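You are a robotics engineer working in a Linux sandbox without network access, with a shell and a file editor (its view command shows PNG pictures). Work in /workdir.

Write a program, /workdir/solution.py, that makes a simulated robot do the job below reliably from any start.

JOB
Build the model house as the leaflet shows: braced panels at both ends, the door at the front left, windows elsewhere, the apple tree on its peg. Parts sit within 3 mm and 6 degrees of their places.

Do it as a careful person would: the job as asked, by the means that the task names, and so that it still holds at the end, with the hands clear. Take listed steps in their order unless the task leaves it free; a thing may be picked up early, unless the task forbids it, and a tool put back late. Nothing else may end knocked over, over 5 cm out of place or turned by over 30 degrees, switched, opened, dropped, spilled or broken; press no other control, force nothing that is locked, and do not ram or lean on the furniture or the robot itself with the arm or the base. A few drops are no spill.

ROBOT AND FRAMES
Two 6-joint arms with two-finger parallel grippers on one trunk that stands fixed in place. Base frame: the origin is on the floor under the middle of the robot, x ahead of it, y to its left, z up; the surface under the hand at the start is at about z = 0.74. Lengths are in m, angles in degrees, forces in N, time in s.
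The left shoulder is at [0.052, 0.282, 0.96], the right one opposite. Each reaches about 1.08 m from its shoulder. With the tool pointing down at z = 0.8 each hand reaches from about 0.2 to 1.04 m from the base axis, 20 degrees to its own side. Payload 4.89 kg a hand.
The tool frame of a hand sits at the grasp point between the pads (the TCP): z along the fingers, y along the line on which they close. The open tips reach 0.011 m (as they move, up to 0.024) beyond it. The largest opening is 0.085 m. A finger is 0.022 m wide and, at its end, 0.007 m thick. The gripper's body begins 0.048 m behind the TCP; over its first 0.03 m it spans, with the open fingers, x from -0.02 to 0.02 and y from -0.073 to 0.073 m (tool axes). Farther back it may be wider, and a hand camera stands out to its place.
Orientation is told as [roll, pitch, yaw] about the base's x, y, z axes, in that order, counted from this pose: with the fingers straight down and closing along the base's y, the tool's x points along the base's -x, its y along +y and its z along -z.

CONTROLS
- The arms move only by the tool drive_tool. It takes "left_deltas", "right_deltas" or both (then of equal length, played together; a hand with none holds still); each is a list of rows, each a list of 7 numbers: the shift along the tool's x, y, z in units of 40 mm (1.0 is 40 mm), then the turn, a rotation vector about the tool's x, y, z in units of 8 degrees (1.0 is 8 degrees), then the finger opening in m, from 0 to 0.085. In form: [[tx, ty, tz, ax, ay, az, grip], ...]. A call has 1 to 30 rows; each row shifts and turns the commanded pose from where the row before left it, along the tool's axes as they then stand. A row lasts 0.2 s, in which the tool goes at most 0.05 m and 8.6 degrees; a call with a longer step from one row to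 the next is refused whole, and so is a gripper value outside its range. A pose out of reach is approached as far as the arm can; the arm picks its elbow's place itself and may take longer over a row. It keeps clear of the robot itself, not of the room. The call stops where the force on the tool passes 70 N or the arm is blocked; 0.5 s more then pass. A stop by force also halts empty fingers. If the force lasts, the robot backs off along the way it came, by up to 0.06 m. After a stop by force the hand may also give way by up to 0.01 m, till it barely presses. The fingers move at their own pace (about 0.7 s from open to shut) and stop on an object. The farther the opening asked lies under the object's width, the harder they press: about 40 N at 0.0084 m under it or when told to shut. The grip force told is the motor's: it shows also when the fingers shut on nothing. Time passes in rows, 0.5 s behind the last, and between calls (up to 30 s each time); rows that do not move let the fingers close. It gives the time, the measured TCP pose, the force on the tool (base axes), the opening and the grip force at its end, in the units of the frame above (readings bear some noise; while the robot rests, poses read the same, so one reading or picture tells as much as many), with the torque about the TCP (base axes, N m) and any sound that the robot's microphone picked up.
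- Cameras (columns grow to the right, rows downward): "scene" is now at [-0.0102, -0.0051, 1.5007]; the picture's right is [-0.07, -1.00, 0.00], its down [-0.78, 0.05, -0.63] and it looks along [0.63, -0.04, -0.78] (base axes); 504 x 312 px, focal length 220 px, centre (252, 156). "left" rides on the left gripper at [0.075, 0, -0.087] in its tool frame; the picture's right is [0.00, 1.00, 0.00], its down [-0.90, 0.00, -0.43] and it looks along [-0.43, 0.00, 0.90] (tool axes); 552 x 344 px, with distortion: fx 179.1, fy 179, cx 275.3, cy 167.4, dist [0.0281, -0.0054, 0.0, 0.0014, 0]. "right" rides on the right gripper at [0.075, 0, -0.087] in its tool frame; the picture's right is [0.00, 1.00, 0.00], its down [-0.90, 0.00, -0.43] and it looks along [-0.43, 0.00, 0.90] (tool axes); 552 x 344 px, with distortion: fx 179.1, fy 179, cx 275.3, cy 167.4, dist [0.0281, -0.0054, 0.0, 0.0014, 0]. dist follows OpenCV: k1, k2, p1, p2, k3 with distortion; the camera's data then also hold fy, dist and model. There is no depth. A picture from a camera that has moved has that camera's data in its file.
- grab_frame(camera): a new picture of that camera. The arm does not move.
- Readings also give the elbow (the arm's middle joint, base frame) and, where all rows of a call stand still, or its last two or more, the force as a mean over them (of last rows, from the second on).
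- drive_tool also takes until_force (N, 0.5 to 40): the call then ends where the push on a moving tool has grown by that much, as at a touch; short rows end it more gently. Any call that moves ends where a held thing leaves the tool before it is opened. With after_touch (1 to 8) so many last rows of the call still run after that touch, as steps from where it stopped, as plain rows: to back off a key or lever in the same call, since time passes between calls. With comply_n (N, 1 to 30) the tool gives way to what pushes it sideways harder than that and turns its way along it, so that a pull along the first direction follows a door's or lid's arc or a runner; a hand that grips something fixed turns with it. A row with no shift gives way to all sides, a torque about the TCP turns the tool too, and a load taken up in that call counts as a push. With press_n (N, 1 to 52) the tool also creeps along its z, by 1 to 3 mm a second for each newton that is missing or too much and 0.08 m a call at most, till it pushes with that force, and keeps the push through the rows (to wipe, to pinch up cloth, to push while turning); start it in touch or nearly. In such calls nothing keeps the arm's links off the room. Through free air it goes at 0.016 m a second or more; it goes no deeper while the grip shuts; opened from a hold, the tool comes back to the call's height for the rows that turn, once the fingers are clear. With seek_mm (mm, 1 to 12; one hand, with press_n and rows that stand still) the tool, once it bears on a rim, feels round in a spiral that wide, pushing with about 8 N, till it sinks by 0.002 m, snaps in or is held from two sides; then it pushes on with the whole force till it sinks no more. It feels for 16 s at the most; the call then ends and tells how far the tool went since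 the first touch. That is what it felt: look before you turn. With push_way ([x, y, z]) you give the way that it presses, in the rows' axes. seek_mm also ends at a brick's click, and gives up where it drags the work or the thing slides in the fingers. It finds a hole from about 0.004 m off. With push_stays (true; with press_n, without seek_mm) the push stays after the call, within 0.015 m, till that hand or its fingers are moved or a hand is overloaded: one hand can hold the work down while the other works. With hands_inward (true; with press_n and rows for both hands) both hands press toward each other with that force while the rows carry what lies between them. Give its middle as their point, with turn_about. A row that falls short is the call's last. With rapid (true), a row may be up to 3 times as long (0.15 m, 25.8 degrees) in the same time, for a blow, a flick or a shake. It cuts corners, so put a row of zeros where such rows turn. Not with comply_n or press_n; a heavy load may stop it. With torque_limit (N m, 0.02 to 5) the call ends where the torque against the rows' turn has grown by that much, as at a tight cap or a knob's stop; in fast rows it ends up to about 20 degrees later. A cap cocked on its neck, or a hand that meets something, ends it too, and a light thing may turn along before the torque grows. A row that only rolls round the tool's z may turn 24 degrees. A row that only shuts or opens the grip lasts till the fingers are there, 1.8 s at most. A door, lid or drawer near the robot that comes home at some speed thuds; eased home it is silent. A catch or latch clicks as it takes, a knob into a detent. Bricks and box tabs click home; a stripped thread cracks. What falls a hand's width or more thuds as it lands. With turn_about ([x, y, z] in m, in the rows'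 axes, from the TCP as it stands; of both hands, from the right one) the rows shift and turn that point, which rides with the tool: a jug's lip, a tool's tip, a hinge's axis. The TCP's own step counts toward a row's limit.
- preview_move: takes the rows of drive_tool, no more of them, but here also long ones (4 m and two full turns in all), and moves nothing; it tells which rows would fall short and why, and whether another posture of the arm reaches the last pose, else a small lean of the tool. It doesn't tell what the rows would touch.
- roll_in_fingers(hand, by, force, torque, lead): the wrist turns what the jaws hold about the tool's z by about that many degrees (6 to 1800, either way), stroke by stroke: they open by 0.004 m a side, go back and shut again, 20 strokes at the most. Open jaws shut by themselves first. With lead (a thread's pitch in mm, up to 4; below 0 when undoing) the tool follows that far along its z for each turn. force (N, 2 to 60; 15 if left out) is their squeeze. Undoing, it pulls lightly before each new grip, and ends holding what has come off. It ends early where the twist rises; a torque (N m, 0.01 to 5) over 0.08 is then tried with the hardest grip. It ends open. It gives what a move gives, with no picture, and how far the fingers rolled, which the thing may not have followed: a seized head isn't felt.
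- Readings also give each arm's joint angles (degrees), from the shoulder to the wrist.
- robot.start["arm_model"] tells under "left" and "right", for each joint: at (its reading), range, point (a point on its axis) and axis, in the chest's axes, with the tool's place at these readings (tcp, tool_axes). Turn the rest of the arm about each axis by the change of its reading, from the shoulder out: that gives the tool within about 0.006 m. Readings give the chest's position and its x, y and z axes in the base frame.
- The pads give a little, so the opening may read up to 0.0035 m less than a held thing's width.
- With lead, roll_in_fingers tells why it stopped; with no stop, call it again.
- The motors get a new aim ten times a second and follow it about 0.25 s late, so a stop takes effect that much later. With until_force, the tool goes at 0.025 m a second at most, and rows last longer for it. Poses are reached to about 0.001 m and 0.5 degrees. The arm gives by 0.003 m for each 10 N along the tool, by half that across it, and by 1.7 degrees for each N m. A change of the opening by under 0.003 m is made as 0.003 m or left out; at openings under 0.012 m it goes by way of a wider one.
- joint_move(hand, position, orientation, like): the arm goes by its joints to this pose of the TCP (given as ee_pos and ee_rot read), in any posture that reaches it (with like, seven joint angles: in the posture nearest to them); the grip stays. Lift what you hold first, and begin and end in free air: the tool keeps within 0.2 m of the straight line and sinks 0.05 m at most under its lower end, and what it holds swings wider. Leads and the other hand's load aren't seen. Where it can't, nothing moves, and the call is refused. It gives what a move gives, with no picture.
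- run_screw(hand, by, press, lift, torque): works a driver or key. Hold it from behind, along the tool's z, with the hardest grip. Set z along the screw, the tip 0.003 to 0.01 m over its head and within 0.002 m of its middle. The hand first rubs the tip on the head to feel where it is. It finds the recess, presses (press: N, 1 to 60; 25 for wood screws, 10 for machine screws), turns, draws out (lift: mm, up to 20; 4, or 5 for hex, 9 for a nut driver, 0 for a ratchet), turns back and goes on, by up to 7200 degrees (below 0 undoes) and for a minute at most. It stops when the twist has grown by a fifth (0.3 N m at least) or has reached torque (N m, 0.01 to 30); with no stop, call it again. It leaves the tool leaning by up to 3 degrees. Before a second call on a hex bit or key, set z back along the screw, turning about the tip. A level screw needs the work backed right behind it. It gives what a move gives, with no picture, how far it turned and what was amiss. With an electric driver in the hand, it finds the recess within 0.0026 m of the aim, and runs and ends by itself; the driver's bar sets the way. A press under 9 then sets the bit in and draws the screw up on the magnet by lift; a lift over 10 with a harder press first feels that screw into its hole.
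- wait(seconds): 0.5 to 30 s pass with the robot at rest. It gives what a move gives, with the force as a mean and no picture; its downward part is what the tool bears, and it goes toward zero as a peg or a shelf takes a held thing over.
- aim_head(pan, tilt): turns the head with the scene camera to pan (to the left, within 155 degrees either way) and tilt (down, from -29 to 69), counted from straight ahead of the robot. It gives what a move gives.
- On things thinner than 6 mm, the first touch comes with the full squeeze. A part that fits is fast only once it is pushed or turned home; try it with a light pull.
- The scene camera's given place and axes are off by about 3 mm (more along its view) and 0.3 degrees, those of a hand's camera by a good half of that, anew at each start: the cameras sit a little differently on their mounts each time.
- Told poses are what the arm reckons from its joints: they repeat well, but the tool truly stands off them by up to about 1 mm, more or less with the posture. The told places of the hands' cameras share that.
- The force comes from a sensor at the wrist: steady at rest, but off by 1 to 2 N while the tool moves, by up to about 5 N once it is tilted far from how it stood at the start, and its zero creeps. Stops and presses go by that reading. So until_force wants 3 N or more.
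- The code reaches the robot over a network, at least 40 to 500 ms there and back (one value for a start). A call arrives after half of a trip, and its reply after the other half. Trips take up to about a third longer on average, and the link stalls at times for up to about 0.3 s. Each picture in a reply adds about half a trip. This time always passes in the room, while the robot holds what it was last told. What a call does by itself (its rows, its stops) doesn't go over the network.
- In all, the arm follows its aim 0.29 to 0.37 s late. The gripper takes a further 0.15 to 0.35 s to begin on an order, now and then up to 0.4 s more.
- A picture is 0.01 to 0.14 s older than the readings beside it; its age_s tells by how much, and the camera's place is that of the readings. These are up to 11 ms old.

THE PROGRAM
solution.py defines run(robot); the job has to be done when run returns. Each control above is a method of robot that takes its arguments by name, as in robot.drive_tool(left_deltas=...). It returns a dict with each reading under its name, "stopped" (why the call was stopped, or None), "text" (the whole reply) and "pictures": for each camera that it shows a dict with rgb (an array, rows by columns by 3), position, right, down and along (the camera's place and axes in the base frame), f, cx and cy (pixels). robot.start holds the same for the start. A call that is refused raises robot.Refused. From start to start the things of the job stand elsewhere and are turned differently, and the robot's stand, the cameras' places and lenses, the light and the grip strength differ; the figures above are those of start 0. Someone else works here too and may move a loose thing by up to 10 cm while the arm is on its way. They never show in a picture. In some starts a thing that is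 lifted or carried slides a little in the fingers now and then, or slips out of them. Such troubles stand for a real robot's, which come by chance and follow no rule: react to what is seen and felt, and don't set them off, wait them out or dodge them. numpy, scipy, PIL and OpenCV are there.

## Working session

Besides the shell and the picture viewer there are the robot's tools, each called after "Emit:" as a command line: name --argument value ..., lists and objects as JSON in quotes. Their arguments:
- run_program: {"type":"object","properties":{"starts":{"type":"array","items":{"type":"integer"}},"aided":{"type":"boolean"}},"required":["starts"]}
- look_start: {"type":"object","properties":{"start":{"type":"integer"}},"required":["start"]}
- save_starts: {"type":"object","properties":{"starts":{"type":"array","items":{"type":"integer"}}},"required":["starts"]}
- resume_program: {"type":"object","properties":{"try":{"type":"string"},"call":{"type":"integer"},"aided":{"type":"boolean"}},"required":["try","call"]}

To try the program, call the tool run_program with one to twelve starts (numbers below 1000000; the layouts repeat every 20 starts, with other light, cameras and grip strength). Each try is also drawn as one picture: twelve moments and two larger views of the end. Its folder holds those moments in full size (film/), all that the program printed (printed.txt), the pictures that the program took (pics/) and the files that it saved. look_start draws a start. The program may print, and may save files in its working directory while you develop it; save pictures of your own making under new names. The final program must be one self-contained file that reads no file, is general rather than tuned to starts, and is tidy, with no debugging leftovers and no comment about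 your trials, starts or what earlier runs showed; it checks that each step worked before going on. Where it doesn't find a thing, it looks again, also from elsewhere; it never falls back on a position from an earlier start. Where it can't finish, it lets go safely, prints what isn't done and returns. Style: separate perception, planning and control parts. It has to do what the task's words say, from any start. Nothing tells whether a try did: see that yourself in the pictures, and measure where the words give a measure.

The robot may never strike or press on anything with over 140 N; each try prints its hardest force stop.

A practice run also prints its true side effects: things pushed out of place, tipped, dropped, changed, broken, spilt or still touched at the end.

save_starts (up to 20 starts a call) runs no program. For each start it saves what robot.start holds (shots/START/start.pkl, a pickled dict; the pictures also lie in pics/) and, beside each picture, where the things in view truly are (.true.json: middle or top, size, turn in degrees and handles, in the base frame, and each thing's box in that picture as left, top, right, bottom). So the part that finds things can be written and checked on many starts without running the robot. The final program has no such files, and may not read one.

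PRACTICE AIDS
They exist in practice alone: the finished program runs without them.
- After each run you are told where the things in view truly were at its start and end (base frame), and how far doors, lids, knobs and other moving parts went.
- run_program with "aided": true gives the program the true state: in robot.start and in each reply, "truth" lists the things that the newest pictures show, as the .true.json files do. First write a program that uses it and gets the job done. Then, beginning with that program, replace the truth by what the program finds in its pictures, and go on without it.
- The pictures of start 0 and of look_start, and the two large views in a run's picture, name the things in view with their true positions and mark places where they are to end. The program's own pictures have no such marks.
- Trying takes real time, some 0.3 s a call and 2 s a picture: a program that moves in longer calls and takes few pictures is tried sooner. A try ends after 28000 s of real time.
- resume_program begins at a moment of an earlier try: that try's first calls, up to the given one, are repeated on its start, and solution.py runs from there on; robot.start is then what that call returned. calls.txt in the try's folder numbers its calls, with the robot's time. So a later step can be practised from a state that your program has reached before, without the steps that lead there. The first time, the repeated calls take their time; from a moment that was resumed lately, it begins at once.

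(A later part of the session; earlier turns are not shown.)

```bash
cd /workdir && sed -n 420,900p solution.py
```

```text
def chimney_shape():
    pot = lathe([(5, 34.3), (5, 41.3)], BRICK)
    return Shape([box(22, 22, (0, 31), BRICK), box(24.5, 24.5, (31, 34.3), STONE), pot], spacing=0.003)


def tree_shape():
    stem = [lathe([(14.2, 0), (14.2, 3)], TIMBER, sides=18), lathe([(7.9, 3), (7.9, 35)], TIMBER)]
    return Shape(stem + [ball((0, 0, 51.7), 21.1, GREEN, rings=11, sides=20)])


class Kind:
    """A sort of thing. It looks the same in so many turns about its upright axis (folds).

    Each jaw is a way to pinch it: the closing direction, the width, and points to aim at.
    """

    def __init__(self, name, shape, folds, jaws=()):
        self.name, self.shape, self.folds = name, shape, folds
        self.jaws = [(unit(np.array(way, float)), width * MM, np.array(aims, float) * MM)
                     for way, width, aims in jaws]


X, Y, Z = np.eye(3)
POST_AIMS = [(0, 0, z) for z in (52, 64, 38, 22)]
PANEL_JAWS = [(Y, 12, [(0, 0, 47), (0, 0, 18), (-14, 0, 32), (14, 0, 32)]),
              (X, 61, [(0, 0, z) for z in (48, 32, 16)]),
              (Z, 65.6, [(x, 0, 32.7) for x in (-12, 0, 12)])]

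BASE = Kind("base", base_shape(), 1)
RACK = Kind("rack", rack_shape(), 2)
LEAFLET = Kind("leaflet", leaflet_shape(), 1)
POST = Kind("post", post_shape(), 4, [(X, 22, POST_AIMS), (Y, 22, POST_AIMS)])
BRACED = Kind("braced panel", braced_shape(), 2, PANEL_JAWS)
WINDOW = Kind("window panel", window_shape(), 2, PANEL_JAWS)
DOOR = Kind("door panel", door_shape(), 2, PANEL_JAWS)
LOFT = Kind("loft floor", loft_shape(), 2, [
    (Y, 16, [(0, 0, 20)]), (X, 59.6, [(0, 0, 20)]),
    (Z, 7.7, [(x, y, 3.8) for x in (-45, 0, 45) for y in (-42, 42)])])
GABLE = Kind("gable", gable_shape(), 2, [
    (X, 14, [(0, 0, 36), (0, -18, 24), (0, 18, 24), (0, 0, 14)]), (Z, 60.6, [(0, 0, 30.3)]),
    (Y + Z, 77.5, [(0, -21.6, 27.4)]), (Z - Y, 77.5, [(0, 21.6, 27.4)])])
ROOF = Kind("roof", roof_shape(), 2, [(Y, 18, [(x, 0, 78) for x in (0, -15, 15)])] + [
    (s * Y + Z, 9, [(0, s * 54, 13.9), (-88, s * 50, 17.9), (88, s * 50, 17.9)]) for s in (-1, 1)])
RIDGE = Kind("ridge strip", ridge_shape(), 2, [
    (Y, 16, [(x, 0, 8.6) for x in (0, -32, 32, -44, 44)]), (Z, 25, [(x, 0, 12.5) for x in (0, -12, 12)])])
CHIMNEY = Kind("chimney", chimney_shape(), 4, [(X, 24.5, [(0, 0, 27)]), (Y, 24.5, [(0, 0, 27)]),
                                               (Z, 41.3, [(0, 0, 20.6)])])
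TREE = Kind("apple tree", tree_shape(), 12, [(turn(Z, a) @ X, 41.4, [(0, 0, 51.7)]) for a in range(0, 180, 30)])
PANELS = (BRACED, WINDOW, DOOR)


class Seat:
    """A part's place in the base's frame, the seats that hold it, and how deep it slides into them."""

    def __init__(self, kind, x, y, z, entry, on=(), yaw=0):
        self.kind, self.entry, self.on = kind, entry * MM, list(on)
        self.pose = upright(x * MM, y * MM, z * MM, yaw)


def leaflet_steps():
    """All seats in the leaflet's order. The front is the side of the tree's peg, toward -y."""
    left, middle, right = COLUMNS
    front, back = ROWS
    posts = {(x, y): Seat(POST, x, y, 18, 12) for y in (back, front) for x in COLUMNS}
    walls = [Seat(BRACED, x, 0, 30, 66, [posts[x, front], posts[x, back]], yaw=90) for x in (left, right)]
    for kind, x, y in ((WINDOW, left, back), (WINDOW, right, back), (WINDOW, right, front), (DOOR, left, front)):
        walls.append(Seat(kind, x / 2, y, 30, 66, [posts[x, y], posts[middle, y]]))
    loft = Seat(LOFT, 0, 0, 96, 7, posts.values())
    gables = [Seat(GABLE, x, 0, 104, 5, [loft]) for x in (left, right)]
    roof = Seat(ROOF, 0, 0, 103, 32, gables)
    top = [Seat(RIDGE, 0, 0, 187.5, 7, [roof])] + [Seat(CHIMNEY, x, 0, 187.5, 9.5, [roof]) for x in (-78, 78)]
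    return [*posts.values(), *walls, loft, *gables, roof, *top, Seat(TREE, *TREE_PEG, 18, 12)]


SEATS = leaflet_steps()
SLOTS = [upright(x * MM, y * MM, RACK_FLOOR * MM) for x in RACK_COLUMNS for y in RACK_ROWS]


def finger_tip(opening):
    """How far the pads reach beyond the tool's point, in millimetres."""
    return min(24.0, 11.0 + np.sqrt(57.15 ** 2 - (opening / MM / 2 - 5.2) ** 2) - 43.3)


@functools.cache
def hand_shape(opening):
    """The gripper up to the wrist, in the tool's frame."""
    half, tip = opening / MM / 2, finger_tip(opening)
    knuckle = 62 + 11 * opening / 0.085
    solids = [box(40, 75, (-80, -48), BLACK), lathe([(40, -78), (40, -200)], BLACK)]
    for s in (-1, 1):
        pad = [(half, tip), (half + 7, tip), (half + 8, tip - 38), (half, tip - 38)]
        link = [(half + 7, tip - 18), (half + 29, tip - 46), (half + 7, tip - 48)]
        inner = [(half + 2, tip - 38), (half + 16, tip - 46), (22, -85), (8, -78)]
        outer = [(half + 29, tip - 40), (half + 18, tip - 46), (knuckle, -78), (30, -100)]
        solids += [prism((-w, w), [(s * y, z) for y, z in outline], BLACK)
                   for w, outline in ((11, pad), (9, link), (20, inner), (12, outer))]
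    return Shape(solids, spacing=0.006)


CAMERA_AT = np.array([0.075, 0.0, -0.087])
CAMERA_HOUSING = Shape([box((35, 97), 36, (-122, -74), BLACK)], spacing=0.006)


# Tones of each material: share, mean and spread of brightness and two hues (see colour_features).
COLOURS = {
    TABLE: [(0.09, (-0.22, -0.02, 0.01), (0.13, 0.02, 0.02)),
            (0.50, (0.00, 0.00, 0.00), (0.09, 0.02, 0.02)),
            (0.41, (0.05, 0.00, 0.00), (0.09, 0.02, 0.02))],
    TIMBER: [(0.36, (-1.71, 0.67, -1.03), (0.26, 0.05, 0.21)),
             (0.33, (-1.16, 0.59, -0.75), (0.22, 0.03, 0.12)),
             (0.32, (-0.92, 0.52, -0.52), (0.21, 0.04, 0.09))],
    PLASTER: [(0.08, (-0.46, 0.30, -0.40), (0.30, 0.03, 0.06)),
              (0.32, (-0.18, 0.23, -0.30), (0.20, 0.03, 0.03)),
              (0.59, (0.26, 0.23, -0.27), (0.14, 0.03, 0.03))],
    WOOD: [(0.43, (-0.51, 0.39, -0.59), (0.17, 0.03, 0.08)),
           (0.57, (-0.14, 0.36, -0.47), (0.20, 0.03, 0.04))],
    THATCH: [(0.34, (-0.62, 0.35, -0.86), (0.14, 0.03, 0.11)),
             (0.66, (-0.30, 0.33, -0.66), (0.14, 0.03, 0.06))],
    GREEN: [(0.22, (-1.30, -0.58, -0.97), (0.23, 0.19, 0.21)),
            (0.54, (-0.84, -0.30, -0.90), (0.18, 0.11, 0.32)),
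            (0.24, (-0.50, -0.26, -0.97), (0.14, 0.03, 0.08))],
    STONE: [(0.14, (-0.70, 0.22, -0.19), (0.36, 0.03, 0.04)),
            (0.86, (0.06, 0.21, -0.16), (0.14, 0.03, 0.03))],
    SLATE: [(0.20, (-1.68, -0.22, 0.03), (0.28, 0.12, 0.05)),
            (0.80, (-0.87, 0.04, -0.05), (0.21, 0.04, 0.03))],
    BRICK: [(0.59, (-1.12, 0.84, -0.72), (0.19, 0.04, 0.14)),
            (0.41, (-0.84, 0.69, -0.44), (0.27, 0.09, 0.11))],
    BLUE: [(0.32, (-0.89, -0.13, 0.25), (0.31, 0.16, 0.09)),
           (0.68, (-1.00, -0.83, 0.41), (0.16, 0.20, 0.03))],
    PURPLE: [(1.00, (-0.58, 0.51, 0.71), (0.23, 0.13, 0.16))],
    BLACK: [(0.46, (-2.30, 0.02, -0.07), (0.37, 0.17, 0.14)),
            (0.54, (-1.71, 0.12, -0.08), (0.29, 0.06, 0.06))],
    PAPER: [(0.12, (-0.66, 0.29, -0.43), (0.23, 0.09, 0.21)),
            (0.25, (-0.25, 0.19, -0.18), (0.17, 0.03, 0.04)),
            (0.63, (0.28, 0.18, -0.15), (0.14, 0.03, 0.03))],
}


# =============================================================================
# Perception
# =============================================================================

GAMMA = 1.9
DOUBT = 2.5
BURNT_OUT = np.log(248 + 8)
COLOUR_GRID = ((-3.0, 0.1, 40), (-1.1, 0.03, 100), (-2.1, 0.03, 110))


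class Thing:
    """A shape at a pose in the base frame."""

    def __init__(self, shape, pose, kind=None):
        self.shape, self.pose, self.kind = shape, pose, kind

    def middle(self):
        return carry(self.pose, self.shape.middle)


class View:
    """One picture with its camera, and what the known things should look like in it."""

    _rays = {}

    def __init__(self, picture, mount, own):
        self.rgb = np.asarray(picture["rgb"], np.float32)
        self.light = (self.rgb / 255) ** np.float32(GAMMA)
        self.size = np.array(self.rgb.shape[1::-1])
        self.focal = np.array([picture["f"], picture.get("fy", picture["f"])], float)
        self.centre = np.array([picture["cx"], picture["cy"]], float)
        self.lens = np.array(picture.get("dist", np.zeros(5)), float)
        axes = np.array([picture[key] for key in ("right", "down", "along")], float).T
        self.told = frame(Rotation.from_matrix(axes).as_matrix(), picture["position"])
        self.pose = self.told @ mount
        self.own = own
        self.likeness = colour_likeness(self.rgb)
        self.best = self.likeness.max(-1)
        self.lenient = (self.likeness + cv2.dilate(self.likeness, np.ones((3, 3), np.uint8))) / 2
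        self.depth = self.label = self._bar = None

    def pixels(self, points):
        """Pixels of points that are given in the camera's frame."""
        depth = np.maximum(points[..., 2], 0.002)
        x, y = np.clip(points[..., 0] / depth, -2, 2), np.clip(points[..., 1] / depth, -2, 2)
        k1, k2, p1, p2, k3 = self.lens
        r = x * x + y * y
        gain = 1 + r * (k1 + r * (k2 + r * k3))
        bent = (x * gain + 2 * p1 * x * y + p2 * (r + 2 * x * x), y * gain + 2 * p2 * x * y + p1 * (r + 2 * y * y))
        return np.stack(bent, -1) * self.focal + self.centre

    def project(self, points):
        return self.pixels(carry(inverse(self.pose), points))

    def rays(self):
        """The ray of every pixel in the camera's frame, of unit depth."""
        key = (*self.size, *self.focal, *self.centre, *self.lens)
        if key not in View._rays:
            grid = np.dstack(np.meshgrid(*map(np.arange, self.size))).astype(float)
            rays = np.dstack([(grid - self.centre) / self.focal, np.ones(grid.shape[:2])])
            for _ in range(8):
                rays[..., :2] += (grid - self.pixels(rays)) / self.focal
            View._rays[key] = rays.astype(np.float32)
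        return View._rays[key]

    def inside(self, pixels, margin=0):
        return np.all((pixels >= margin) & (pixels <= self.size - 1 - margin), axis=-1)

    def cells(self, pixels):
        """Row and column of the nearest pixels, for indexing."""
        index = np.clip(np.rint(pixels).astype(int), 0, self.size - 1)
        return index[..., 1], index[..., 0]

    def sample(self, pixels):
        return cv2.remap(self.light, pixels.astype(np.float32), None, cv2.INTER_CUBIC,
                         borderMode=cv2.BORDER_REPLICATE)

    def expect(self, things):
        """Draws the depth and material that the given things and the robot itself should show."""
        self.depth = np.full(self.rgb.shape[:2], 3, np.float32)
        self.label = np.full(self.rgb.shape[:2], UNKNOWN, np.uint8)
        for thing in list(things) + self.own:
            self.draw(thing)
        return self

    def draw(self, thing):
        self._bar = None
        placed = inverse(self.pose) @ thing.pose
        origin, back = inverse(placed)[:3, 3], placed[:3, :3].astype(np.float32)
        for solid in thing.shape.solids:
            corners = carry(placed, solid.points)
            if corners[:, 2].max() < 0.01:
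                continue
            pixels = self.pixels(corners)
            margin = 3 + 0.05 * np.ptp(pixels, axis=0).max()
            low = np.maximum(pixels.min(0) - margin, 0).astype(int)
            high = np.minimum(pixels.max(0) + margin + 1, self.size).astype(int)
            if np.any(high <= low):
                continue
            window = np.s_[low[1]:high[1], low[0]:high[0]]
            local = self.rays()[window] @ back
            way = solid.hit(origin, local)
            nearer = way < self.depth[window]
            self.depth[window][nearer] = way[nearer]
            self.label[window][nearer] = thing.shape.painted(
                origin + local[nearer] * way[nearer, None], solid.material)

    def bar(self):
        """The likeness that a material must beat at each pixel to count as something new there."""
        if self._bar is None:
            self._bar = self.best - DOUBT
            for shift in ((0, 0), (2, 0), (-2, 0), (0, 2), (0, -2)):
                label = np.roll(self.label, shift, (0, 1))
                known = np.take_along_axis(self.likeness, label[..., None], 2)[..., 0]
                self._bar = np.maximum(self._bar, np.where(label >= PAPER, self.best, known))
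        return self._bar


def colour_features(logs):
    """Brightness and two hues, from the logarithms of red, green and blue."""
    red, green, blue = np.moveaxis(logs, -1, 0)
    return np.stack([(red + green + blue) / 3, red - green, blue - green], -1)


def table_colour(logs):
    """The colour features of the table top in a picture; all other colours are told relative to them."""
    red, green, blue = np.moveaxis(logs, -1, 0)
    table = (blue - red > 0.12) & (blue - red < 0.8) & (blue - green < 0.3) & (green > 4.3) & (blue < BURNT_OUT)
    return np.median(colour_features(logs[table]), axis=0) if table.sum() > 200 else np.float32([5.05, -0.17, 0.11])


@functools.cache
def colour_table():
    """Log-likelihood of every material on a grid of colour features."""
    axes = [np.float32(low + step * np.arange(count)) for low, step, count in COLOUR_GRID]
    table = np.full([len(a) for a in axes] + [UNKNOWN + 1], -6, np.float32)
    for material, tones in COLOURS.items():
        density = np.exp(-6)
        for share, mean, spread in tones:
            far = sum(((a - m) / s) ** 2 for a, m, s in zip(np.ix_(*axes), mean, spread))
            density = density + 0.07 * share / np.prod(spread) * (1 + far / 6) ** -4.5
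        table[..., material] = np.log(density)
    return table


def colour_likeness(rgb):
    """Log-likelihood of every pixel's colour under every material; a burnt-out channel may truly be brighter."""
    logs = np.log(cv2.GaussianBlur(rgb, (0, 0), 0.6) + 8)
    low, step, count = np.float32(COLOUR_GRID).T
    low = low + table_colour(logs[::3, ::3])

    def look_up(values):
        cells = np.clip((colour_features(values) - low) / step + 0.5, 0, count - 1).astype(int)
        return colour_table()[cells[..., 0], cells[..., 1], cells[..., 2]]

    likeness, glare = look_up(logs), logs.max(-1) > BURNT_OUT
    burnt = logs[glare]
    likeness[glare] = functools.reduce(np.maximum, (
        look_up(burnt + (burnt > BURNT_OUT) * np.float32(excess))
        for excess in itertools.product((0, 0.06, 0.12, 0.18, 0.24), (0, 0.06, 0.12, 0.18), (0, 0.06))))
    return likeness


def trace_edges(view, shape, placed, reach):
    """Finds the shape's visible edges in the picture, near where the pose (camera frame) puts them.

    Gives the edge points, their normals and found places in the picture, and their weights;
    a weight of zero marks an edge that should show but doesn't.
    """
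    points, along, one, two = shape.outline
    eye = inverse(placed)[:3, 3]
    sight = unit(eye - points)
    facing_one, facing_two = np.sum(one * sight, 1), np.sum(two * sight, 1)
    front, back = np.maximum(facing_one, facing_two), np.minimum(facing_one, facing_two)
    sharp = np.sum(one * two, 1) < 0.5
    rise = (inverse(placed) @ inverse(view.pose))[:3, 2]
    shade = (one - two) @ rise
    rim = (front > 0) & (back <= 0)
    crease = sharp & (back > 0.2) & (np.abs(shade) > 0.6)
    in_camera = carry(placed, points)
    pixels = view.pixels(in_camera)
    keep = (rim | crease) & view.inside(pixels, reach + 4) & (in_camera[:, 2] > 0.02)
    keep &= np.abs(np.sum(along * sight, 1)) < 0.95
    keep[keep] = shape.hit(eye, points[keep] - eye, 0.1 * MM)[0] > 0.995
    points, along, one, two, sight, pixels, rim, shade, depth = (
        a[keep] for a in (points, along, one, two, sight, pixels, rim, shade, in_camera[:, 2]))
    if not len(points):
        return points, pixels, pixels, np.zeros(0)

    across = unit(np.cross(along, sight))
    outward = np.where(rim, np.sum(across * (one + two), 1), -np.sum(across * (one - two), 1) * shade)
    across *= np.sign(outward)[:, None] * (depth / view.focal[0])[:, None]
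    tangent = unit(view.pixels(carry(placed, points + MM * along)) - pixels)
    normal = tangent[:, ::-1] * (1, -1)
    normal *= np.sign(np.sum(normal * (view.pixels(carry(placed, points + across)) - pixels), 1))[:, None]

    materials, clear = [], np.ones(len(points), bool)
    for side in (-1.2, 1.2):
        way, own = shape.hit(eye, points + side * across - eye)
        cell = view.cells(pixels + side * normal)
        materials.append(np.where(way * depth < view.depth[cell] + MM, own, view.label[cell]))
        clear &= view.depth[view.cells(pixels + 2 * side * normal)] > depth - 0.006
    inner, outer = materials
    alike = inner == outer
    clear &= (view.depth[view.cells(pixels)] > depth - 0.002) & ~(alike & rim)
    points, pixels, normal, tangent, inner, outer, alike = (
        a[clear] for a in (points, pixels, normal, tangent, inner, outer, alike))
    if not len(points):
        return points, pixels, pixels, np.zeros(0)

    steps = np.arange(-reach - 2, reach + 2.1, 0.5)
    line = pixels[:, None] + steps[:, None] * normal[:, None]
    colours = sum(view.sample(line + s * tangent[:, None]) for s in (-0.6, 0.6)) / 2
    slope = colours[:, 2:] - colours[:, :-2]
    strength = np.linalg.norm(slope, axis=2)[:, 2:-2]
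    contrast = 116 * strength / (np.abs(colours.mean(2))[:, 3:-3] + 0.01) ** (1 - 1 / GAMMA)
    rows, columns = view.cells(line)
    likeness = view.likeness
    lead = likeness[rows, columns, inner[:, None]] - likeness[rows, columns, outer[:, None]]
    fits = np.clip((lead[:, :-6] - lead[:, 6:]) / 3, 0, 1)
    fits = np.where(alike[:, None], np.where(slope.sum(2)[:, 2:-2] < 0, 1, 0.6), fits)
    peak = (strength[:, 1:-1] >= strength[:, :-2]) & (strength[:, 1:-1] > strength[:, 2:])
    offsets = steps[4:-4]
    merit = peak * fits[:, 1:-1] * np.minimum(contrast[:, 1:-1], 40) * np.exp(-0.5 * (offsets / reach) ** 2)
    best, index = merit.argmax(1), np.arange(len(points))
    before, top, after = (strength[index, best + k] for k in range(3))
    found = offsets[best] + 0.25 * (before - after) / np.minimum(before - 2 * top + after, -1e-6)
    weight = np.clip((merit[index, best] - 3) / 20, 0, 1) * np.where(alike, 0.4, 1)
    return points, normal, pixels + found[:, None] * normal, weight


def match_edges(shape, views, place, spread, reaches):
    """Finds the values with which place(values), the shape's pose in each camera, fits the edges.

    spread is how far each value is expected to lie from zero.
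    """
    spread = np.asarray(spread, float)
    scaled = np.zeros(len(spread))
    for reach in reaches:
        traces = [trace_edges(v, shape, p, reach) for v, p in zip(views, place(scaled * spread))]
        weight = np.concatenate([t[3] for t in traces])

        def misses(values):
            return np.concatenate([np.sum(normal * (view.pixels(carry(placed, points)) - found), 1)
                                   for view, placed, (points, normal, found, _)
                                   in zip(views, place(values * spread), traces)])

        miss = misses(scaled)
        slopes = np.array([(misses(scaled + 0.01 * e) - miss) / 0.01 for e in np.eye(len(spread))]).T
        step = np.zeros(len(spread))
        for scale in (0.6, 0.4, 0.3, 0.25, 0.25):
            trust = weight / (1 + ((miss + slopes @ step) / (scale * reach)) ** 2) ** 2 / 0.5 ** 2
            normal_matrix = slopes.T @ (trust[:, None] * slopes) + np.eye(len(spread))
            step = -np.linalg.solve(normal_matrix, slopes.T @ (trust * miss) + scaled)
        scaled += step
    return scaled * spread


def refine(shape, pose, views, spread, axes=np.eye(3), pivot=None, reaches=(3, 2, 1.5)):
    """The pose that fits the pictures' edges; spread bounds shift and turn along the given axes."""
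    pivot = carry(pose, shape.middle) if pivot is None else pivot
    cameras = [inverse(view.pose) for view in views]
    free = np.flatnonzero(spread)

    def moved(values):
        step = np.zeros(6)
        step[free] = values
        return nudged(pose, np.concatenate([axes @ step[:3], axes @ step[3:]]), pivot)

    def place(values):
        placed = moved(values)
        return [camera @ placed for camera in cameras]

    return moved(match_edges(shape, views, place, np.asarray(spread)[free], reaches))


def edge_share(shape, pose, views):
    """The share of the shape's visible edges that the pictures show right where the pose puts them.

    Edges of all directions have the same say, however short they are.
    """
    shown, expected = np.eye(2), 2 * np.eye(2)
    for view in views:
        placed = inverse(view.pose) @ pose
        points, normal, found, weight = trace_edges(view, shape, placed, 1.5)
        hits = (weight > 0) & (np.abs(np.sum(normal * (view.pixels(carry(placed, points)) - found), 1)) < 0.8)
        shown, expected = shown + normal[hits].T @ normal[hits], expected + normal.T @ normal
    return np.trace(np.linalg.solve(expected, shown)) / 2


def judge(shape, poses, views, new=True, patches=120):
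    """Weighs many poses of a shape by the colours at which they put its faces.

    Gives the evidence and the amount in sight, both in units of one full, clear sight of the
    shape. With new, colours that the known things explain anyway count for nothing.
    """
    points, normals, areas, materials = (column[:patches] for column in shape.skin)
    areas = np.float32(4 * areas / areas.sum())
    points, normals = np.float32(points), np.float32(normals)
    evidence = sight = 0
    for view in views:
        placed = np.float32(inverse(view.pose) @ poses)
        spots = carry(placed, points)
        facing = -np.sum(normals @ np.swapaxes(placed[..., :3, :3], -1, -2) * unit(spots), -1)
        pixels = view.pixels(spots)
        rows, columns = view.cells(pixels)
        shown = view.inside(pixels) & (spots[..., 2] > 0.02) & (spots[..., 2] < view.depth[rows, columns] + 0.006)
        weights = areas * np.maximum(facing, 0) * shown
        bar = view.bar()[rows, columns] if new else view.best[rows, columns] - DOUBT
        gains = np.clip((view.lenient[rows, columns, materials] - bar) / DOUBT, -1, 1)
        evidence = evidence + (weights * gains).sum(-1)
        sight = sight + (weights * (view.label[rows, columns] < PAPER) if new else weights).sum(-1)
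    return evidence, sight


def guesses(shape, rests, views, count, rng):
    """Random poses that put a face of the shape on an unexplained pixel of that face's colour."""
    points, normals, areas, materials = shape.skin
    marks = []
    for view in views:
        for material in np.unique(materials):
            gain = cv2.blur(np.clip(view.likeness[..., material] - view.bar(), -DOUBT, DOUBT), (3, 3))
            rows, columns = np.nonzero((gain > 0.5 * DOUBT) & (view.depth < 1.2))
            rays = view.rays()[rows, columns] * view.depth[rows, columns, None]
            marks.append(np.column_stack([carry(view.pose, rays), np.tile(view.pose[:3, 3], (len(rows), 1)),
                                          np.full(len(rows), material)]))
    marks = np.vstack(marks)
    poses = [np.zeros((0, 4, 4))]
    for material in np.unique(marks[:, 6]):
        own, fitting = np.flatnonzero(materials == material), marks[marks[:, 6] == material]
        number = int(3 * count * areas[own].sum() / areas.sum())
        patch, mark = rng.choice(own, number), rng.choice(fitting, number)
        lying = frames(turns(np.outer(rng.uniform(-180, 180, number), UP)), 0) @ rng.choice(rests, number)
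        spot = np.einsum("nij,nj->ni", lying[:, :3, :3], points[patch]) + lying[:, :3, 3]
        to_eye = unit(mark[:, 3:6] - mark[:, :3])
        lying[:, :3, 3] += mark[:, :3] + to_eye * spot[:, 2:] / np.maximum(to_eye[:, 2:], 0.2) - spot
        poses.append(lying[np.einsum("nij,nj,ni->n", lying[:, :3, :3], normals[patch], to_eye) > 0.2])
    return np.concatenate(poses)


def distinct(shape, poses, merits, count):
```

```bash
cd /workdir && sed -n 900,1330p solution.py
```

```text
def distinct(shape, poses, merits, count):
    """The best poses, leaving out those that lie close to a better one."""
    middles, chosen = carry(poses, shape.middle), []
    free = np.ones(len(poses), bool)
    while free.any() and len(chosen) < count:
        best = np.flatnonzero(free)[merits[free].argmax()]
        chosen.append(best)
        cosine = (np.sum(poses[:, :3, :3] * poses[best, :3, :3], axis=(1, 2)) - 1) / 2
        free &= (np.linalg.norm(middles - middles[best], axis=1) > 0.3 * shape.radius) | (cosine < 0.85)
    return poses[chosen]


def turned_about(shape, poses, rotations):
    """Poses of a shape, each turned about its middle."""
    rotations = rotations @ poses[:, :3, :3]
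    return frames(rotations, carry(poses, shape.middle) - rotations @ shape.middle)


def climb(shape, poses, merit, spread, rng, rounds=10, tries=20):
    """Improves each pose by ever smaller random steps; spread scales their shifts and turns."""
    index = np.arange(len(poses))
    for scale in np.geomspace(1, 0.12, rounds):
        steps = rng.normal(size=(len(poses), tries, 6)) * spread * scale
        steps[:, 0] = 0
        steps, start = steps.reshape(-1, 6), np.repeat(poses, tries, axis=0)
        variants = turned_about(shape, start, turns(steps[:, 3:]))
        variants[:, :3, 3] += steps[:, :3]
        merits = merit(variants).reshape(len(poses), tries)
        poses = variants.reshape(len(poses), tries, 4, 4)[index, merits.argmax(1)]
    return poses, merits.max(1)


def find_table(views):
    """The table top: the rectangle around the largest patch of its colour."""
    grid = np.dstack(np.meshgrid(np.arange(0.1, 1.4, 0.01), np.arange(-1.1, 1.1, 0.01), TABLE_Z))
    votes = 0
    for view in views:
        spots = carry(inverse(view.expect([]).pose), grid)
        pixels = view.pixels(spots)
        cells = view.cells(pixels)
        shown = view.inside(pixels) & (spots[..., 2] > 0.1) & (view.depth[cells] > spots[..., 2])
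        votes = votes + shown * np.where(view.likeness[..., TABLE][cells] > view.best[cells] - 1, 1.0, -0.7)
    patch = cv2.morphologyEx(np.uint8(votes > 0), cv2.MORPH_OPEN, np.ones((5, 5), np.uint8))
    count, labels, stats, _ = cv2.connectedComponentsWithStats(patch)
    if count < 2:
        return None
    largest = labels == 1 + stats[1:, cv2.CC_STAT_AREA].argmax()
    (x, y), (length, width), yaw = cv2.minAreaRect(np.float32(grid[largest][:, :2] / MM))
    return Thing(Shape([box(length + 10, width + 10, (-30, 0), TABLE)]), upright(x * MM, y * MM, TABLE_Z, yaw))


def within(table, points):
    """How far points lie inside the table's edge."""
    return np.min(table.shape.high[:2] - np.abs(carry(inverse(table.pose), points)[..., :2]), axis=-1)


def find_standing(kind, shape, views, table, rng):
    """The likeliest pose for a thing that stands upright on the table."""
    def merit(poses, patches=120):
        return np.where(within(table, poses[:, :3, 3]) > 0, judge(shape, poses, views, patches=patches)[0], -np.inf)

    poses = guesses(shape, np.eye(4)[None], views, 1500, rng)
    if not len(poses):
        return None
    poses[:, 2, 3] = TABLE_Z
    step = 0.004 + 0.1 * shape.radius
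    poses, merits = climb(shape, distinct(shape, poses, merit(poses), 14), merit, [step, step, 0, 0, 0, 18], rng)
    best = poses[merits.argmax()]
    turned = [nudged(best, np.array([0, 0, 0, 0, 0, angle]), carry(best, shape.middle))
              for angle in {1: (0, 0, 180, 180), 4: (0, -30, 30)}.get(kind.folds, (0,))]
    poses = climb(shape, np.array(turned), lambda p: merit(p, 700), [step / 2, step / 2, 0, 0, 0, 6], rng)[0]
    reaches = (12, 9, 6, 4, 3, 2) if kind is LEAFLET else (3, 2, 1.5)
    poses = [refine(shape, pose, views, [step / 2, step / 2, 0, 0, 0, 10 * (kind is not TREE)], reaches=reaches)
             for pose in poses]
    return max(poses, key=lambda pose: quality(shape, pose, views))


def quality(shape, pose, views):
    """One figure for how well colours and edges together bear out a pose."""
    evidence, sight = judge(shape, pose, views, patches=1500)
    return evidence + 0.7 * sight * (edge_share(shape, pose, views) - 0.5)


def find_fallen(shape, views, table, relief, rng):
    """The likeliest pose for a part that may lie or lean anywhere, any way up."""
    hull = np.vstack([shape.corners[::1 + len(shape.corners) // 60], shape.skin[0][:60]])
    step = 0.003 + 0.08 * shape.radius

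    def merit(poses):
        evidence, sight = judge(shape, poses, views)
        points = carry(poses, hull)
        unrest = np.clip(np.abs(relief.clearance(points)) / MM - 2, 0, 15)
        sunk = np.maximum(TABLE_Z - 0.003 - points[..., 2].min(-1), 0) / MM
        return np.where(within(table, poses[:, :3, 3]) > -0.03, evidence - 0.02 * (unrest + sunk) * sight, -np.inf)

    def lowered(poses):
        poses[:, 2, 3] -= relief.clearance(carry(poses, hull))
        return poses

    def promising(poses, count):
        return distinct(shape, poses, merit(poses), count)

    flat = guesses(shape, shape.rests, views, 2500, rng)
    if not len(flat):
        return None
    slanted = lowered(turned_about(shape, flat, turns(rng.normal(0, 25, (len(flat), 3)))))
    poses = np.concatenate([climb(shape, promising(flat, 16), merit, [step, step, 0, 0, 0, 18], rng)[0],
                            promising(slanted, 16)])
    poses, merits = climb(shape, poses, merit, [step, step, step, 12, 12, 12], rng, rounds=14)

    quarter_turns = Rotation.create_group("O").as_matrix()
    for _ in range(2):
        best = distinct(shape, poses, merits, 4)
        tumbled = turned_about(shape, np.repeat(best, 1000, 0), Rotation.random(1000 * len(best), rng).as_matrix())
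        tumbled[:, :3, 3] += rng.normal(0, step, (len(tumbled), 3))
        alike = [turned_about(shape, pose[None], pose[:3, :3] @ quarter_turns @ pose[:3, :3].T) for pose in best[:2]]
        poses = np.concatenate([best, promising(tumbled, 16), promising(lowered(tumbled), 8), *alike])
        poses, merits = climb(shape, poses, merit, [step, step, step, 10, 10, 10], rng, rounds=12)
    poses = [refine(shape, pose, views, [0.003] * 3 + [6] * 3, reaches=(4, 3, 2, 1.5))
             for pose in distinct(shape, poses, merits, 8)]
    return max(poses, key=lambda pose: quality(shape, pose, views))


def resting(shape, pose):
    """The pose set exactly on the table, if it is close to one of the shape's rests; else None."""
    rest = max(shape.rests, key=lambda r: r[2, :3] @ pose[2, :3])
    rotation = swing(pose[:3, :3] @ rest[2, :3], UP) @ pose[:3, :3]
    middle = carry(pose, shape.middle)
    level = frame(rotation, [*(middle - rotation @ shape.middle)[:2], TABLE_Z + rest[2, 3]])
    rise = carry(pose, shape.corners)[:, 2] - carry(level, shape.corners)[:, 2]
    return level if np.abs(rise).max() < 0.003 else None


def find_held(shape, pose, view, axes, pads, steady):
    """The pose of a part in the fingers, which may have slid and swung between the pads.

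    If it has not, steady is how far it may still lie from the given pose along and about the tool's axes.
    """
    down = unit(-UP + axes[:, 1] * axes[2, 1])
    starts = [nudged(pose, np.concatenate([way * MM * down, angle * axes[:, 1]]), pads)
              for way in range(-4, 22, 2) for angle in (-7, -3.5, 0, 3.5, 7)]
    poses = [refine(shape, pose, [view], steady, axes, pads)]
    poses += [refine(shape, start, [view], [0.5 * MM, 0.25 * MM, MM, 0.2, 1, 0.2], axes, pads) for start in starts]
    evidence, sight = judge(shape, np.array(poses), [view], patches=1500)
    merits = 0.5 * evidence / (sight[0] + 0.01)
    merits += [edge_share(shape, p, [view]) - 0.015 * turn_between(p, pose) for p in poses]
    merits[0] += 0.12
    return poses[merits.argmax()]


def find_mount(shape, pose, views):
    """How a hand's camera sits on its mount, from pictures of one standing thing; and that thing's pose."""
    def both(values):
        return (nudged(np.eye(4), values[:6], np.zeros(3)),
                nudged(pose, np.array([values[6], values[7], 0, 0, 0, values[8]]), pose[:3, 3]))

    def place(values):
        mount, placed = both(values)
        return [inverse(view.told @ mount) @ placed for view in views]

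    spread = [0.002, 0.002, 0.004] + [0.2] * 3 + [0.004, 0.004, 2]
    return both(match_edges(shape, views, place, spread, (6, 5, 4, 3, 2, 1.5)))


def mismatch(kind, pose, other):
    """Distance and angle between two poses of a part, allowing for the turns in which it looks the same."""
    if kind is TREE:
        angle = tilt_of(inverse(other) @ pose)
    else:
        angle = min(turn_between(pose, twin) for twin in twins(kind, other))
    return np.linalg.norm(carry(pose, kind.shape.middle) - carry(other, kind.shape.middle)), angle


def lie_alike(shape, pose, other):
    """Whether a shape takes up about the same room in two poses."""
    return shape.gap(carry(inverse(other) @ pose, shape.corners)).max() < 0.005


def twins(kind, pose):
    return np.array([pose @ upright(yaw=360 * i / kind.folds) for i in range(kind.folds)])


class Scene:
    """What is known of the things on the table. A thing's pose is None while it is missing."""

    def __init__(self):
        self.rng = np.random.default_rng(0)
        self.table = None
        self.leaflet, self.base, self.rack = (Thing(k.shape, None, k) for k in (LEAFLET, BASE, RACK))
        self.parts = [Thing(seat.kind.shape, None, seat.kind) for seat in SEATS]
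        self.seated = {}
        self.racked = dict(enumerate(p for p in self.parts if p.kind in PANELS))
        self.cornered, self.last_seen = set(), {}

    def things(self, without=()):
        everything = [self.leaflet, self.base, self.rack] + self.parts
        return [t for t in everything if t.pose is not None and t not in without]

    def backdrop(self, without=()):
        return [self.table] + self.things(without)

    def relief(self, without=(), more=()):
        return Relief(self.things(without) + list(more), TABLE_Z)

    def riders(self, thing):
        """The parts that go along when the base or the rack is moved."""
        return list({self.base: self.seated, self.rack: self.racked}.get(thing, {}).values())

    def move(self, thing, pose):
        for rider in self.riders(thing):
            if rider.pose is not None:
                rider.pose = pose @ inverse(thing.pose) @ rider.pose
        thing.pose = pose

    def free(self, part):
        """Takes a part off the lists of seats and slots."""
        self.seated = {seat: p for seat, p in self.seated.items() if p is not part}
        self.racked = {slot: p for slot, p in self.racked.items() if p is not part}

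    def forget(self, thing):
        """Counts a thing as missing, with all that it carries."""
        self.last_seen[thing] = thing.pose
        self.free(thing)
        for gone in [thing, *self.riders(thing)]:
            gone.pose = None

    def carrier(self, part):
        """The base or the rack, as a list, if it carries the part."""
        return [thing for thing in (self.base, self.rack) if part in self.riders(thing)]

    def with_load(self, part):
        """A part and all seated parts that it holds up."""
        seats = [seat for seat, p in self.seated.items() if p is part]
        for seat in SEATS:
            if seat in self.seated and any(holder in seats for holder in seat.on):
                seats.append(seat)
        return [part] + [self.seated[seat] for seat in seats[1:]]

    def missing(self):
        return [thing for thing in [self.base, self.rack] + self.parts if thing.pose is None]

    def loose(self):
        return [p for p in self.parts if p.pose is not None and p not in self.seated.values()]

    def strays(self):
        """The parts that lie on, lean against or are hemmed in by other things, the highest first."""
        parts = [p for p in self.loose()
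                 if p in self.cornered or (not self.carrier(p) and resting(p.shape, p.pose) is None)]
        return sorted(parts, key=lambda p: -p.middle()[2])

    def stands(self, part):
        """Whether a part stands upright on the table, in the rack or in its seat."""
        return bool(self.carrier(part)) or (tilt_of(part.pose) < 1 and abs(part.pose[2, 3] - TABLE_Z) < MM)

    def covered(self):
        """The seated parts that the loft floor or the roof holds in place and shades."""
        lid = max((SEATS.index(seat) for seat in self.seated if seat.kind in (LOFT, ROOF)), default=0)
        return [self.seated[seat] for seat in SEATS[:lid] if seat in self.seated]

    def open_seats(self, kind):
        return [s for s in SEATS if s.kind is kind and s not in self.seated and all(h in self.seated for h in s.on)]

    def target(self, seat):
        """Where a seat's part belongs, going by the parts that are to hold it."""
        pose = self.base.pose @ seat.pose
        holders = [(self.base.pose @ s.pose, self.seated[s]) for s in seat.on if s in self.seated]
        if not holders:
            return pose
        meant = np.array([carry(place, UP * part.shape.high[2]) for place, part in holders])
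        found = np.array([carry(part.pose, UP * part.shape.high[2]) for _, part in holders])
        if len(holders) == 1:
            yaw = wrap(yaw_of(holders[0][1].pose) - yaw_of(holders[0][0]), 180)
        else:
            a, b = ((p - p.mean(0)) @ (1, 1j, 0) for p in (meant, found))
            yaw = np.angle(np.sum(b * a.conj()), deg=True)
        return nudged(pose, np.array([*(found - meant).mean(0)[:2], 0, 0, 0, yaw]), meant.mean(0))

    def follow(self, thing, views):
        """Measures a thing anew near its known pose; false if the pictures don't show it there."""
        for view in views:
            view.expect(self.backdrop([thing]))
        shape, pose = thing.shape, thing.pose
        yaw = float(thing.kind is not TREE)
        if self.carrier(thing):
            spread = [0.8 * MM, 0.8 * MM, 0, 0, 0, 1.5 * yaw]
        elif thing in (self.base, self.rack):
            spread = np.array([0.6 * MM, 0.6 * MM, 0, 0, 0, 0.3]) * len(views)
        elif resting(shape, pose) is not None:
            spread = [3 * MM, 3 * MM, 0, 0, 0, 5 if tilt_of(pose) > 5 else 5 * yaw]
            angles = (0, -30, 30) if thing.kind.folds == 4 and self.stands(thing) else (0,)
            starts = np.array([nudged(pose, np.array([0, 0, 0, 0, 0, a]), thing.middle()) for a in angles])
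            poses = climb(shape, starts, lambda p: judge(shape, p, views, patches=300)[0], spread, self.rng)[0]
            poses = [refine(shape, p, views, spread) for p in [pose, *poses]]
            pose = max(poses, key=lambda p: quality(shape, p, views))
        else:
            spread = [1.5 * MM] * 3 + [2] * 3
        pose = refine(shape, pose, views, spread)
        if not self.shown(shape, pose, views):
            return False
        self.move(thing, pose)
        return all(self.sits(thing, seat, 4.5 * MM) for seat, part in self.seated.items() if part is thing)

    def sits(self, part, seat, tolerance=2.7 * MM):
        distance, angle = mismatch(part.kind, part.pose, self.base.pose @ seat.pose)
        return distance < tolerance and angle < 5

    def offset(self, part):
        """How far a seated part lies off its place."""
        seat = next(seat for seat, p in self.seated.items() if p is part)
        return (part.pose - self.base.pose @ seat.pose)[:3, 3]

    @staticmethod
    def shown(shape, pose, views):
        """Whether colours and edges agree with a pose, or too little of it is in sight to tell."""
        evidence, sight = judge(shape, pose, views, new=False, patches=1500)
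        edges = edge_share(shape, pose, views)
        return sight < 0.12 or (edges > 0.45 and evidence > sight * min(0.1, 0.7 - edges))

    @staticmethod
    def lost(part, view):
        """Whether a picture leaves doubt that a part is still in the fingers."""
        evidence, sight = judge(part.shape, part.pose, [view], new=False, patches=600)
        return evidence < 0.5 * sight

    def doubted(self, views):
        """The things whose colours the pictures don't show at their places."""
        for view in views:
            view.expect(self.backdrop())
        verdicts = [(t, *judge(t.shape, t.pose, views, new=False, patches=600))
                    for t in self.things([self.leaflet, *self.covered()])]
        return [thing for thing, evidence, sight in verdicts if sight > 0.4 and evidence < 0.05 * sight]

    def with_riders(self, thing):
        """One shape for the base or the rack with all that it carries."""
        if thing is self.rack:
            load = [(BRACED.shape, SLOTS[slot]) for slot in self.racked]
        else:
            load = [(seat.kind.shape, seat.pose) for seat in self.seated if thing is self.base]
        solids = [Solid(carry(pose, s.points) / MM, s.material) for shape, pose in load for s in shape.solids]
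        return Shape(thing.shape.solids + solids) if solids else thing.shape

    def berths(self, kind):
        """Poses that a dropped part is apt to fall into: its open seats and the empty slots of the rack."""
        poses = [self.target(seat) for seat in self.open_seats(kind)] if self.base.pose is not None else []
        if kind in PANELS and self.rack.pose is not None:
            poses += [self.rack.pose @ slot @ frame(turn(X, lean), MM * UP)
                      for index, slot in enumerate(SLOTS) if index not in self.racked for lean in (-13, 0, 13)]
        return poses

    def locate(self, thing, views, fallen):
        """Searches the pictures for a missing thing; a fallen one need not stand upright."""
        for view in views:
            view.expect(self.backdrop([thing]))
        shape = self.with_riders(thing)
        poses = [find_standing(thing.kind, shape, views, self.table, self.rng)]
        hints = [self.last_seen[thing]] if thing in self.last_seen else []
        if thing not in self.parts:
            poses += [refine(shape, hint, views, [0.002, 0.002, 0, 0, 0, 1]) for hint in hints]
        elif fallen:
            poses += [refine(shape, hint, views, [0.002] * 3 + [3] * 3) for hint in hints + self.berths(thing.kind)]
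            poses.append(find_fallen(shape, views, self.table, self.relief([thing]), self.rng))
        poses = [p for p in poses if p is not None and carry(p, shape.corners)[:, 2].min() > TABLE_Z - 0.005]
        if not poses:
            return False
        pose = max(poses, key=lambda p: quality(shape, p, views))
        evidence, sight = judge(shape, pose, views, patches=1500)
        if evidence < 0.2 + 0.1 * sight or edge_share(shape, pose, views) < 0.36:
            return False
        thing.pose = pose
        if thing is self.rack:
            for slot, panel in self.racked.items():
                panel.pose = pose @ SLOTS[slot]
        if thing is self.base:
            for seat, part in self.seated.items():
                part.pose = pose @ seat.pose
        return True

    def search(self, views, fallen=True):
        """Looks for all missing things, the large ones first, and gives those that were found."""
        order = [self.leaflet, self.base, self.rack] + sorted(self.parts, key=lambda p: -p.shape.radius)
        found = [thing for thing in order
                 if thing.pose is None and not self.carrier(thing) and self.locate(thing, views, fallen)]
        for part in self.parts:
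            if part in found:
                self.settle(part)
        return found

    def review(self, views, suspects=()):
        """Brings the scene up to date with some pictures, and gives the things that had to be searched for.

        What is missing comes first, since it may hide other things; suspects are measured in any case.
        """
        if not views:
            return []
        found = self.search(views)
        for thing in (self.base, self.rack):
            if thing.pose is not None and not self.follow(thing, views) and (
                    thing in suspects or thing in self.doubted(views)):
                self.forget(thing)
                found += self.search(views)
        doubted, missing = self.doubted(views), self.missing()
        for part in self.parts[::-1]:
            if part.pose is not None and part not in found and part in [*suspects, *doubted]:
                if not self.follow(part, views):
                    self.forget(part)
                    doubted = self.doubted(views)
        return found + (self.search(views) if self.missing() != missing else [])

    def settle(self, part):
        """Works out from a part's pose whether it rests on the table or sits in its seat."""
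        level = resting(part.shape, part.pose)
        part.pose = part.pose if level is None else level
        for seat in self.open_seats(part.kind) if self.base.pose is not None else ():
            if self.sits(part, seat):
                part.pose = upright(*part.pose[:2, 3], TABLE_Z + seat.pose[2, 3], yaw_of(part.pose))
                self.seated[seat] = part

    def sort_panels(self, views):
        """Tells by their printed faces which panel stands in which slot of the rack."""
        panels, poses = list(self.racked.values()), [self.rack.pose @ SLOTS[slot] for slot in self.racked]
        for view in views:
            view.expect(self.backdrop())
        merits = np.array([judge(p.shape, np.array(poses), views, new=False, patches=1500)[0] for p in panels])
        chosen = linear_sum_assignment(merits.T, maximize=True)[1]
        self.racked = {slot: panels[i] for slot, i in zip(self.racked, chosen)}
        for panel, pose in zip(self.racked.values(), poses):
            panel.pose = pose
        for panel in panels:
            self.follow(panel, views)
```

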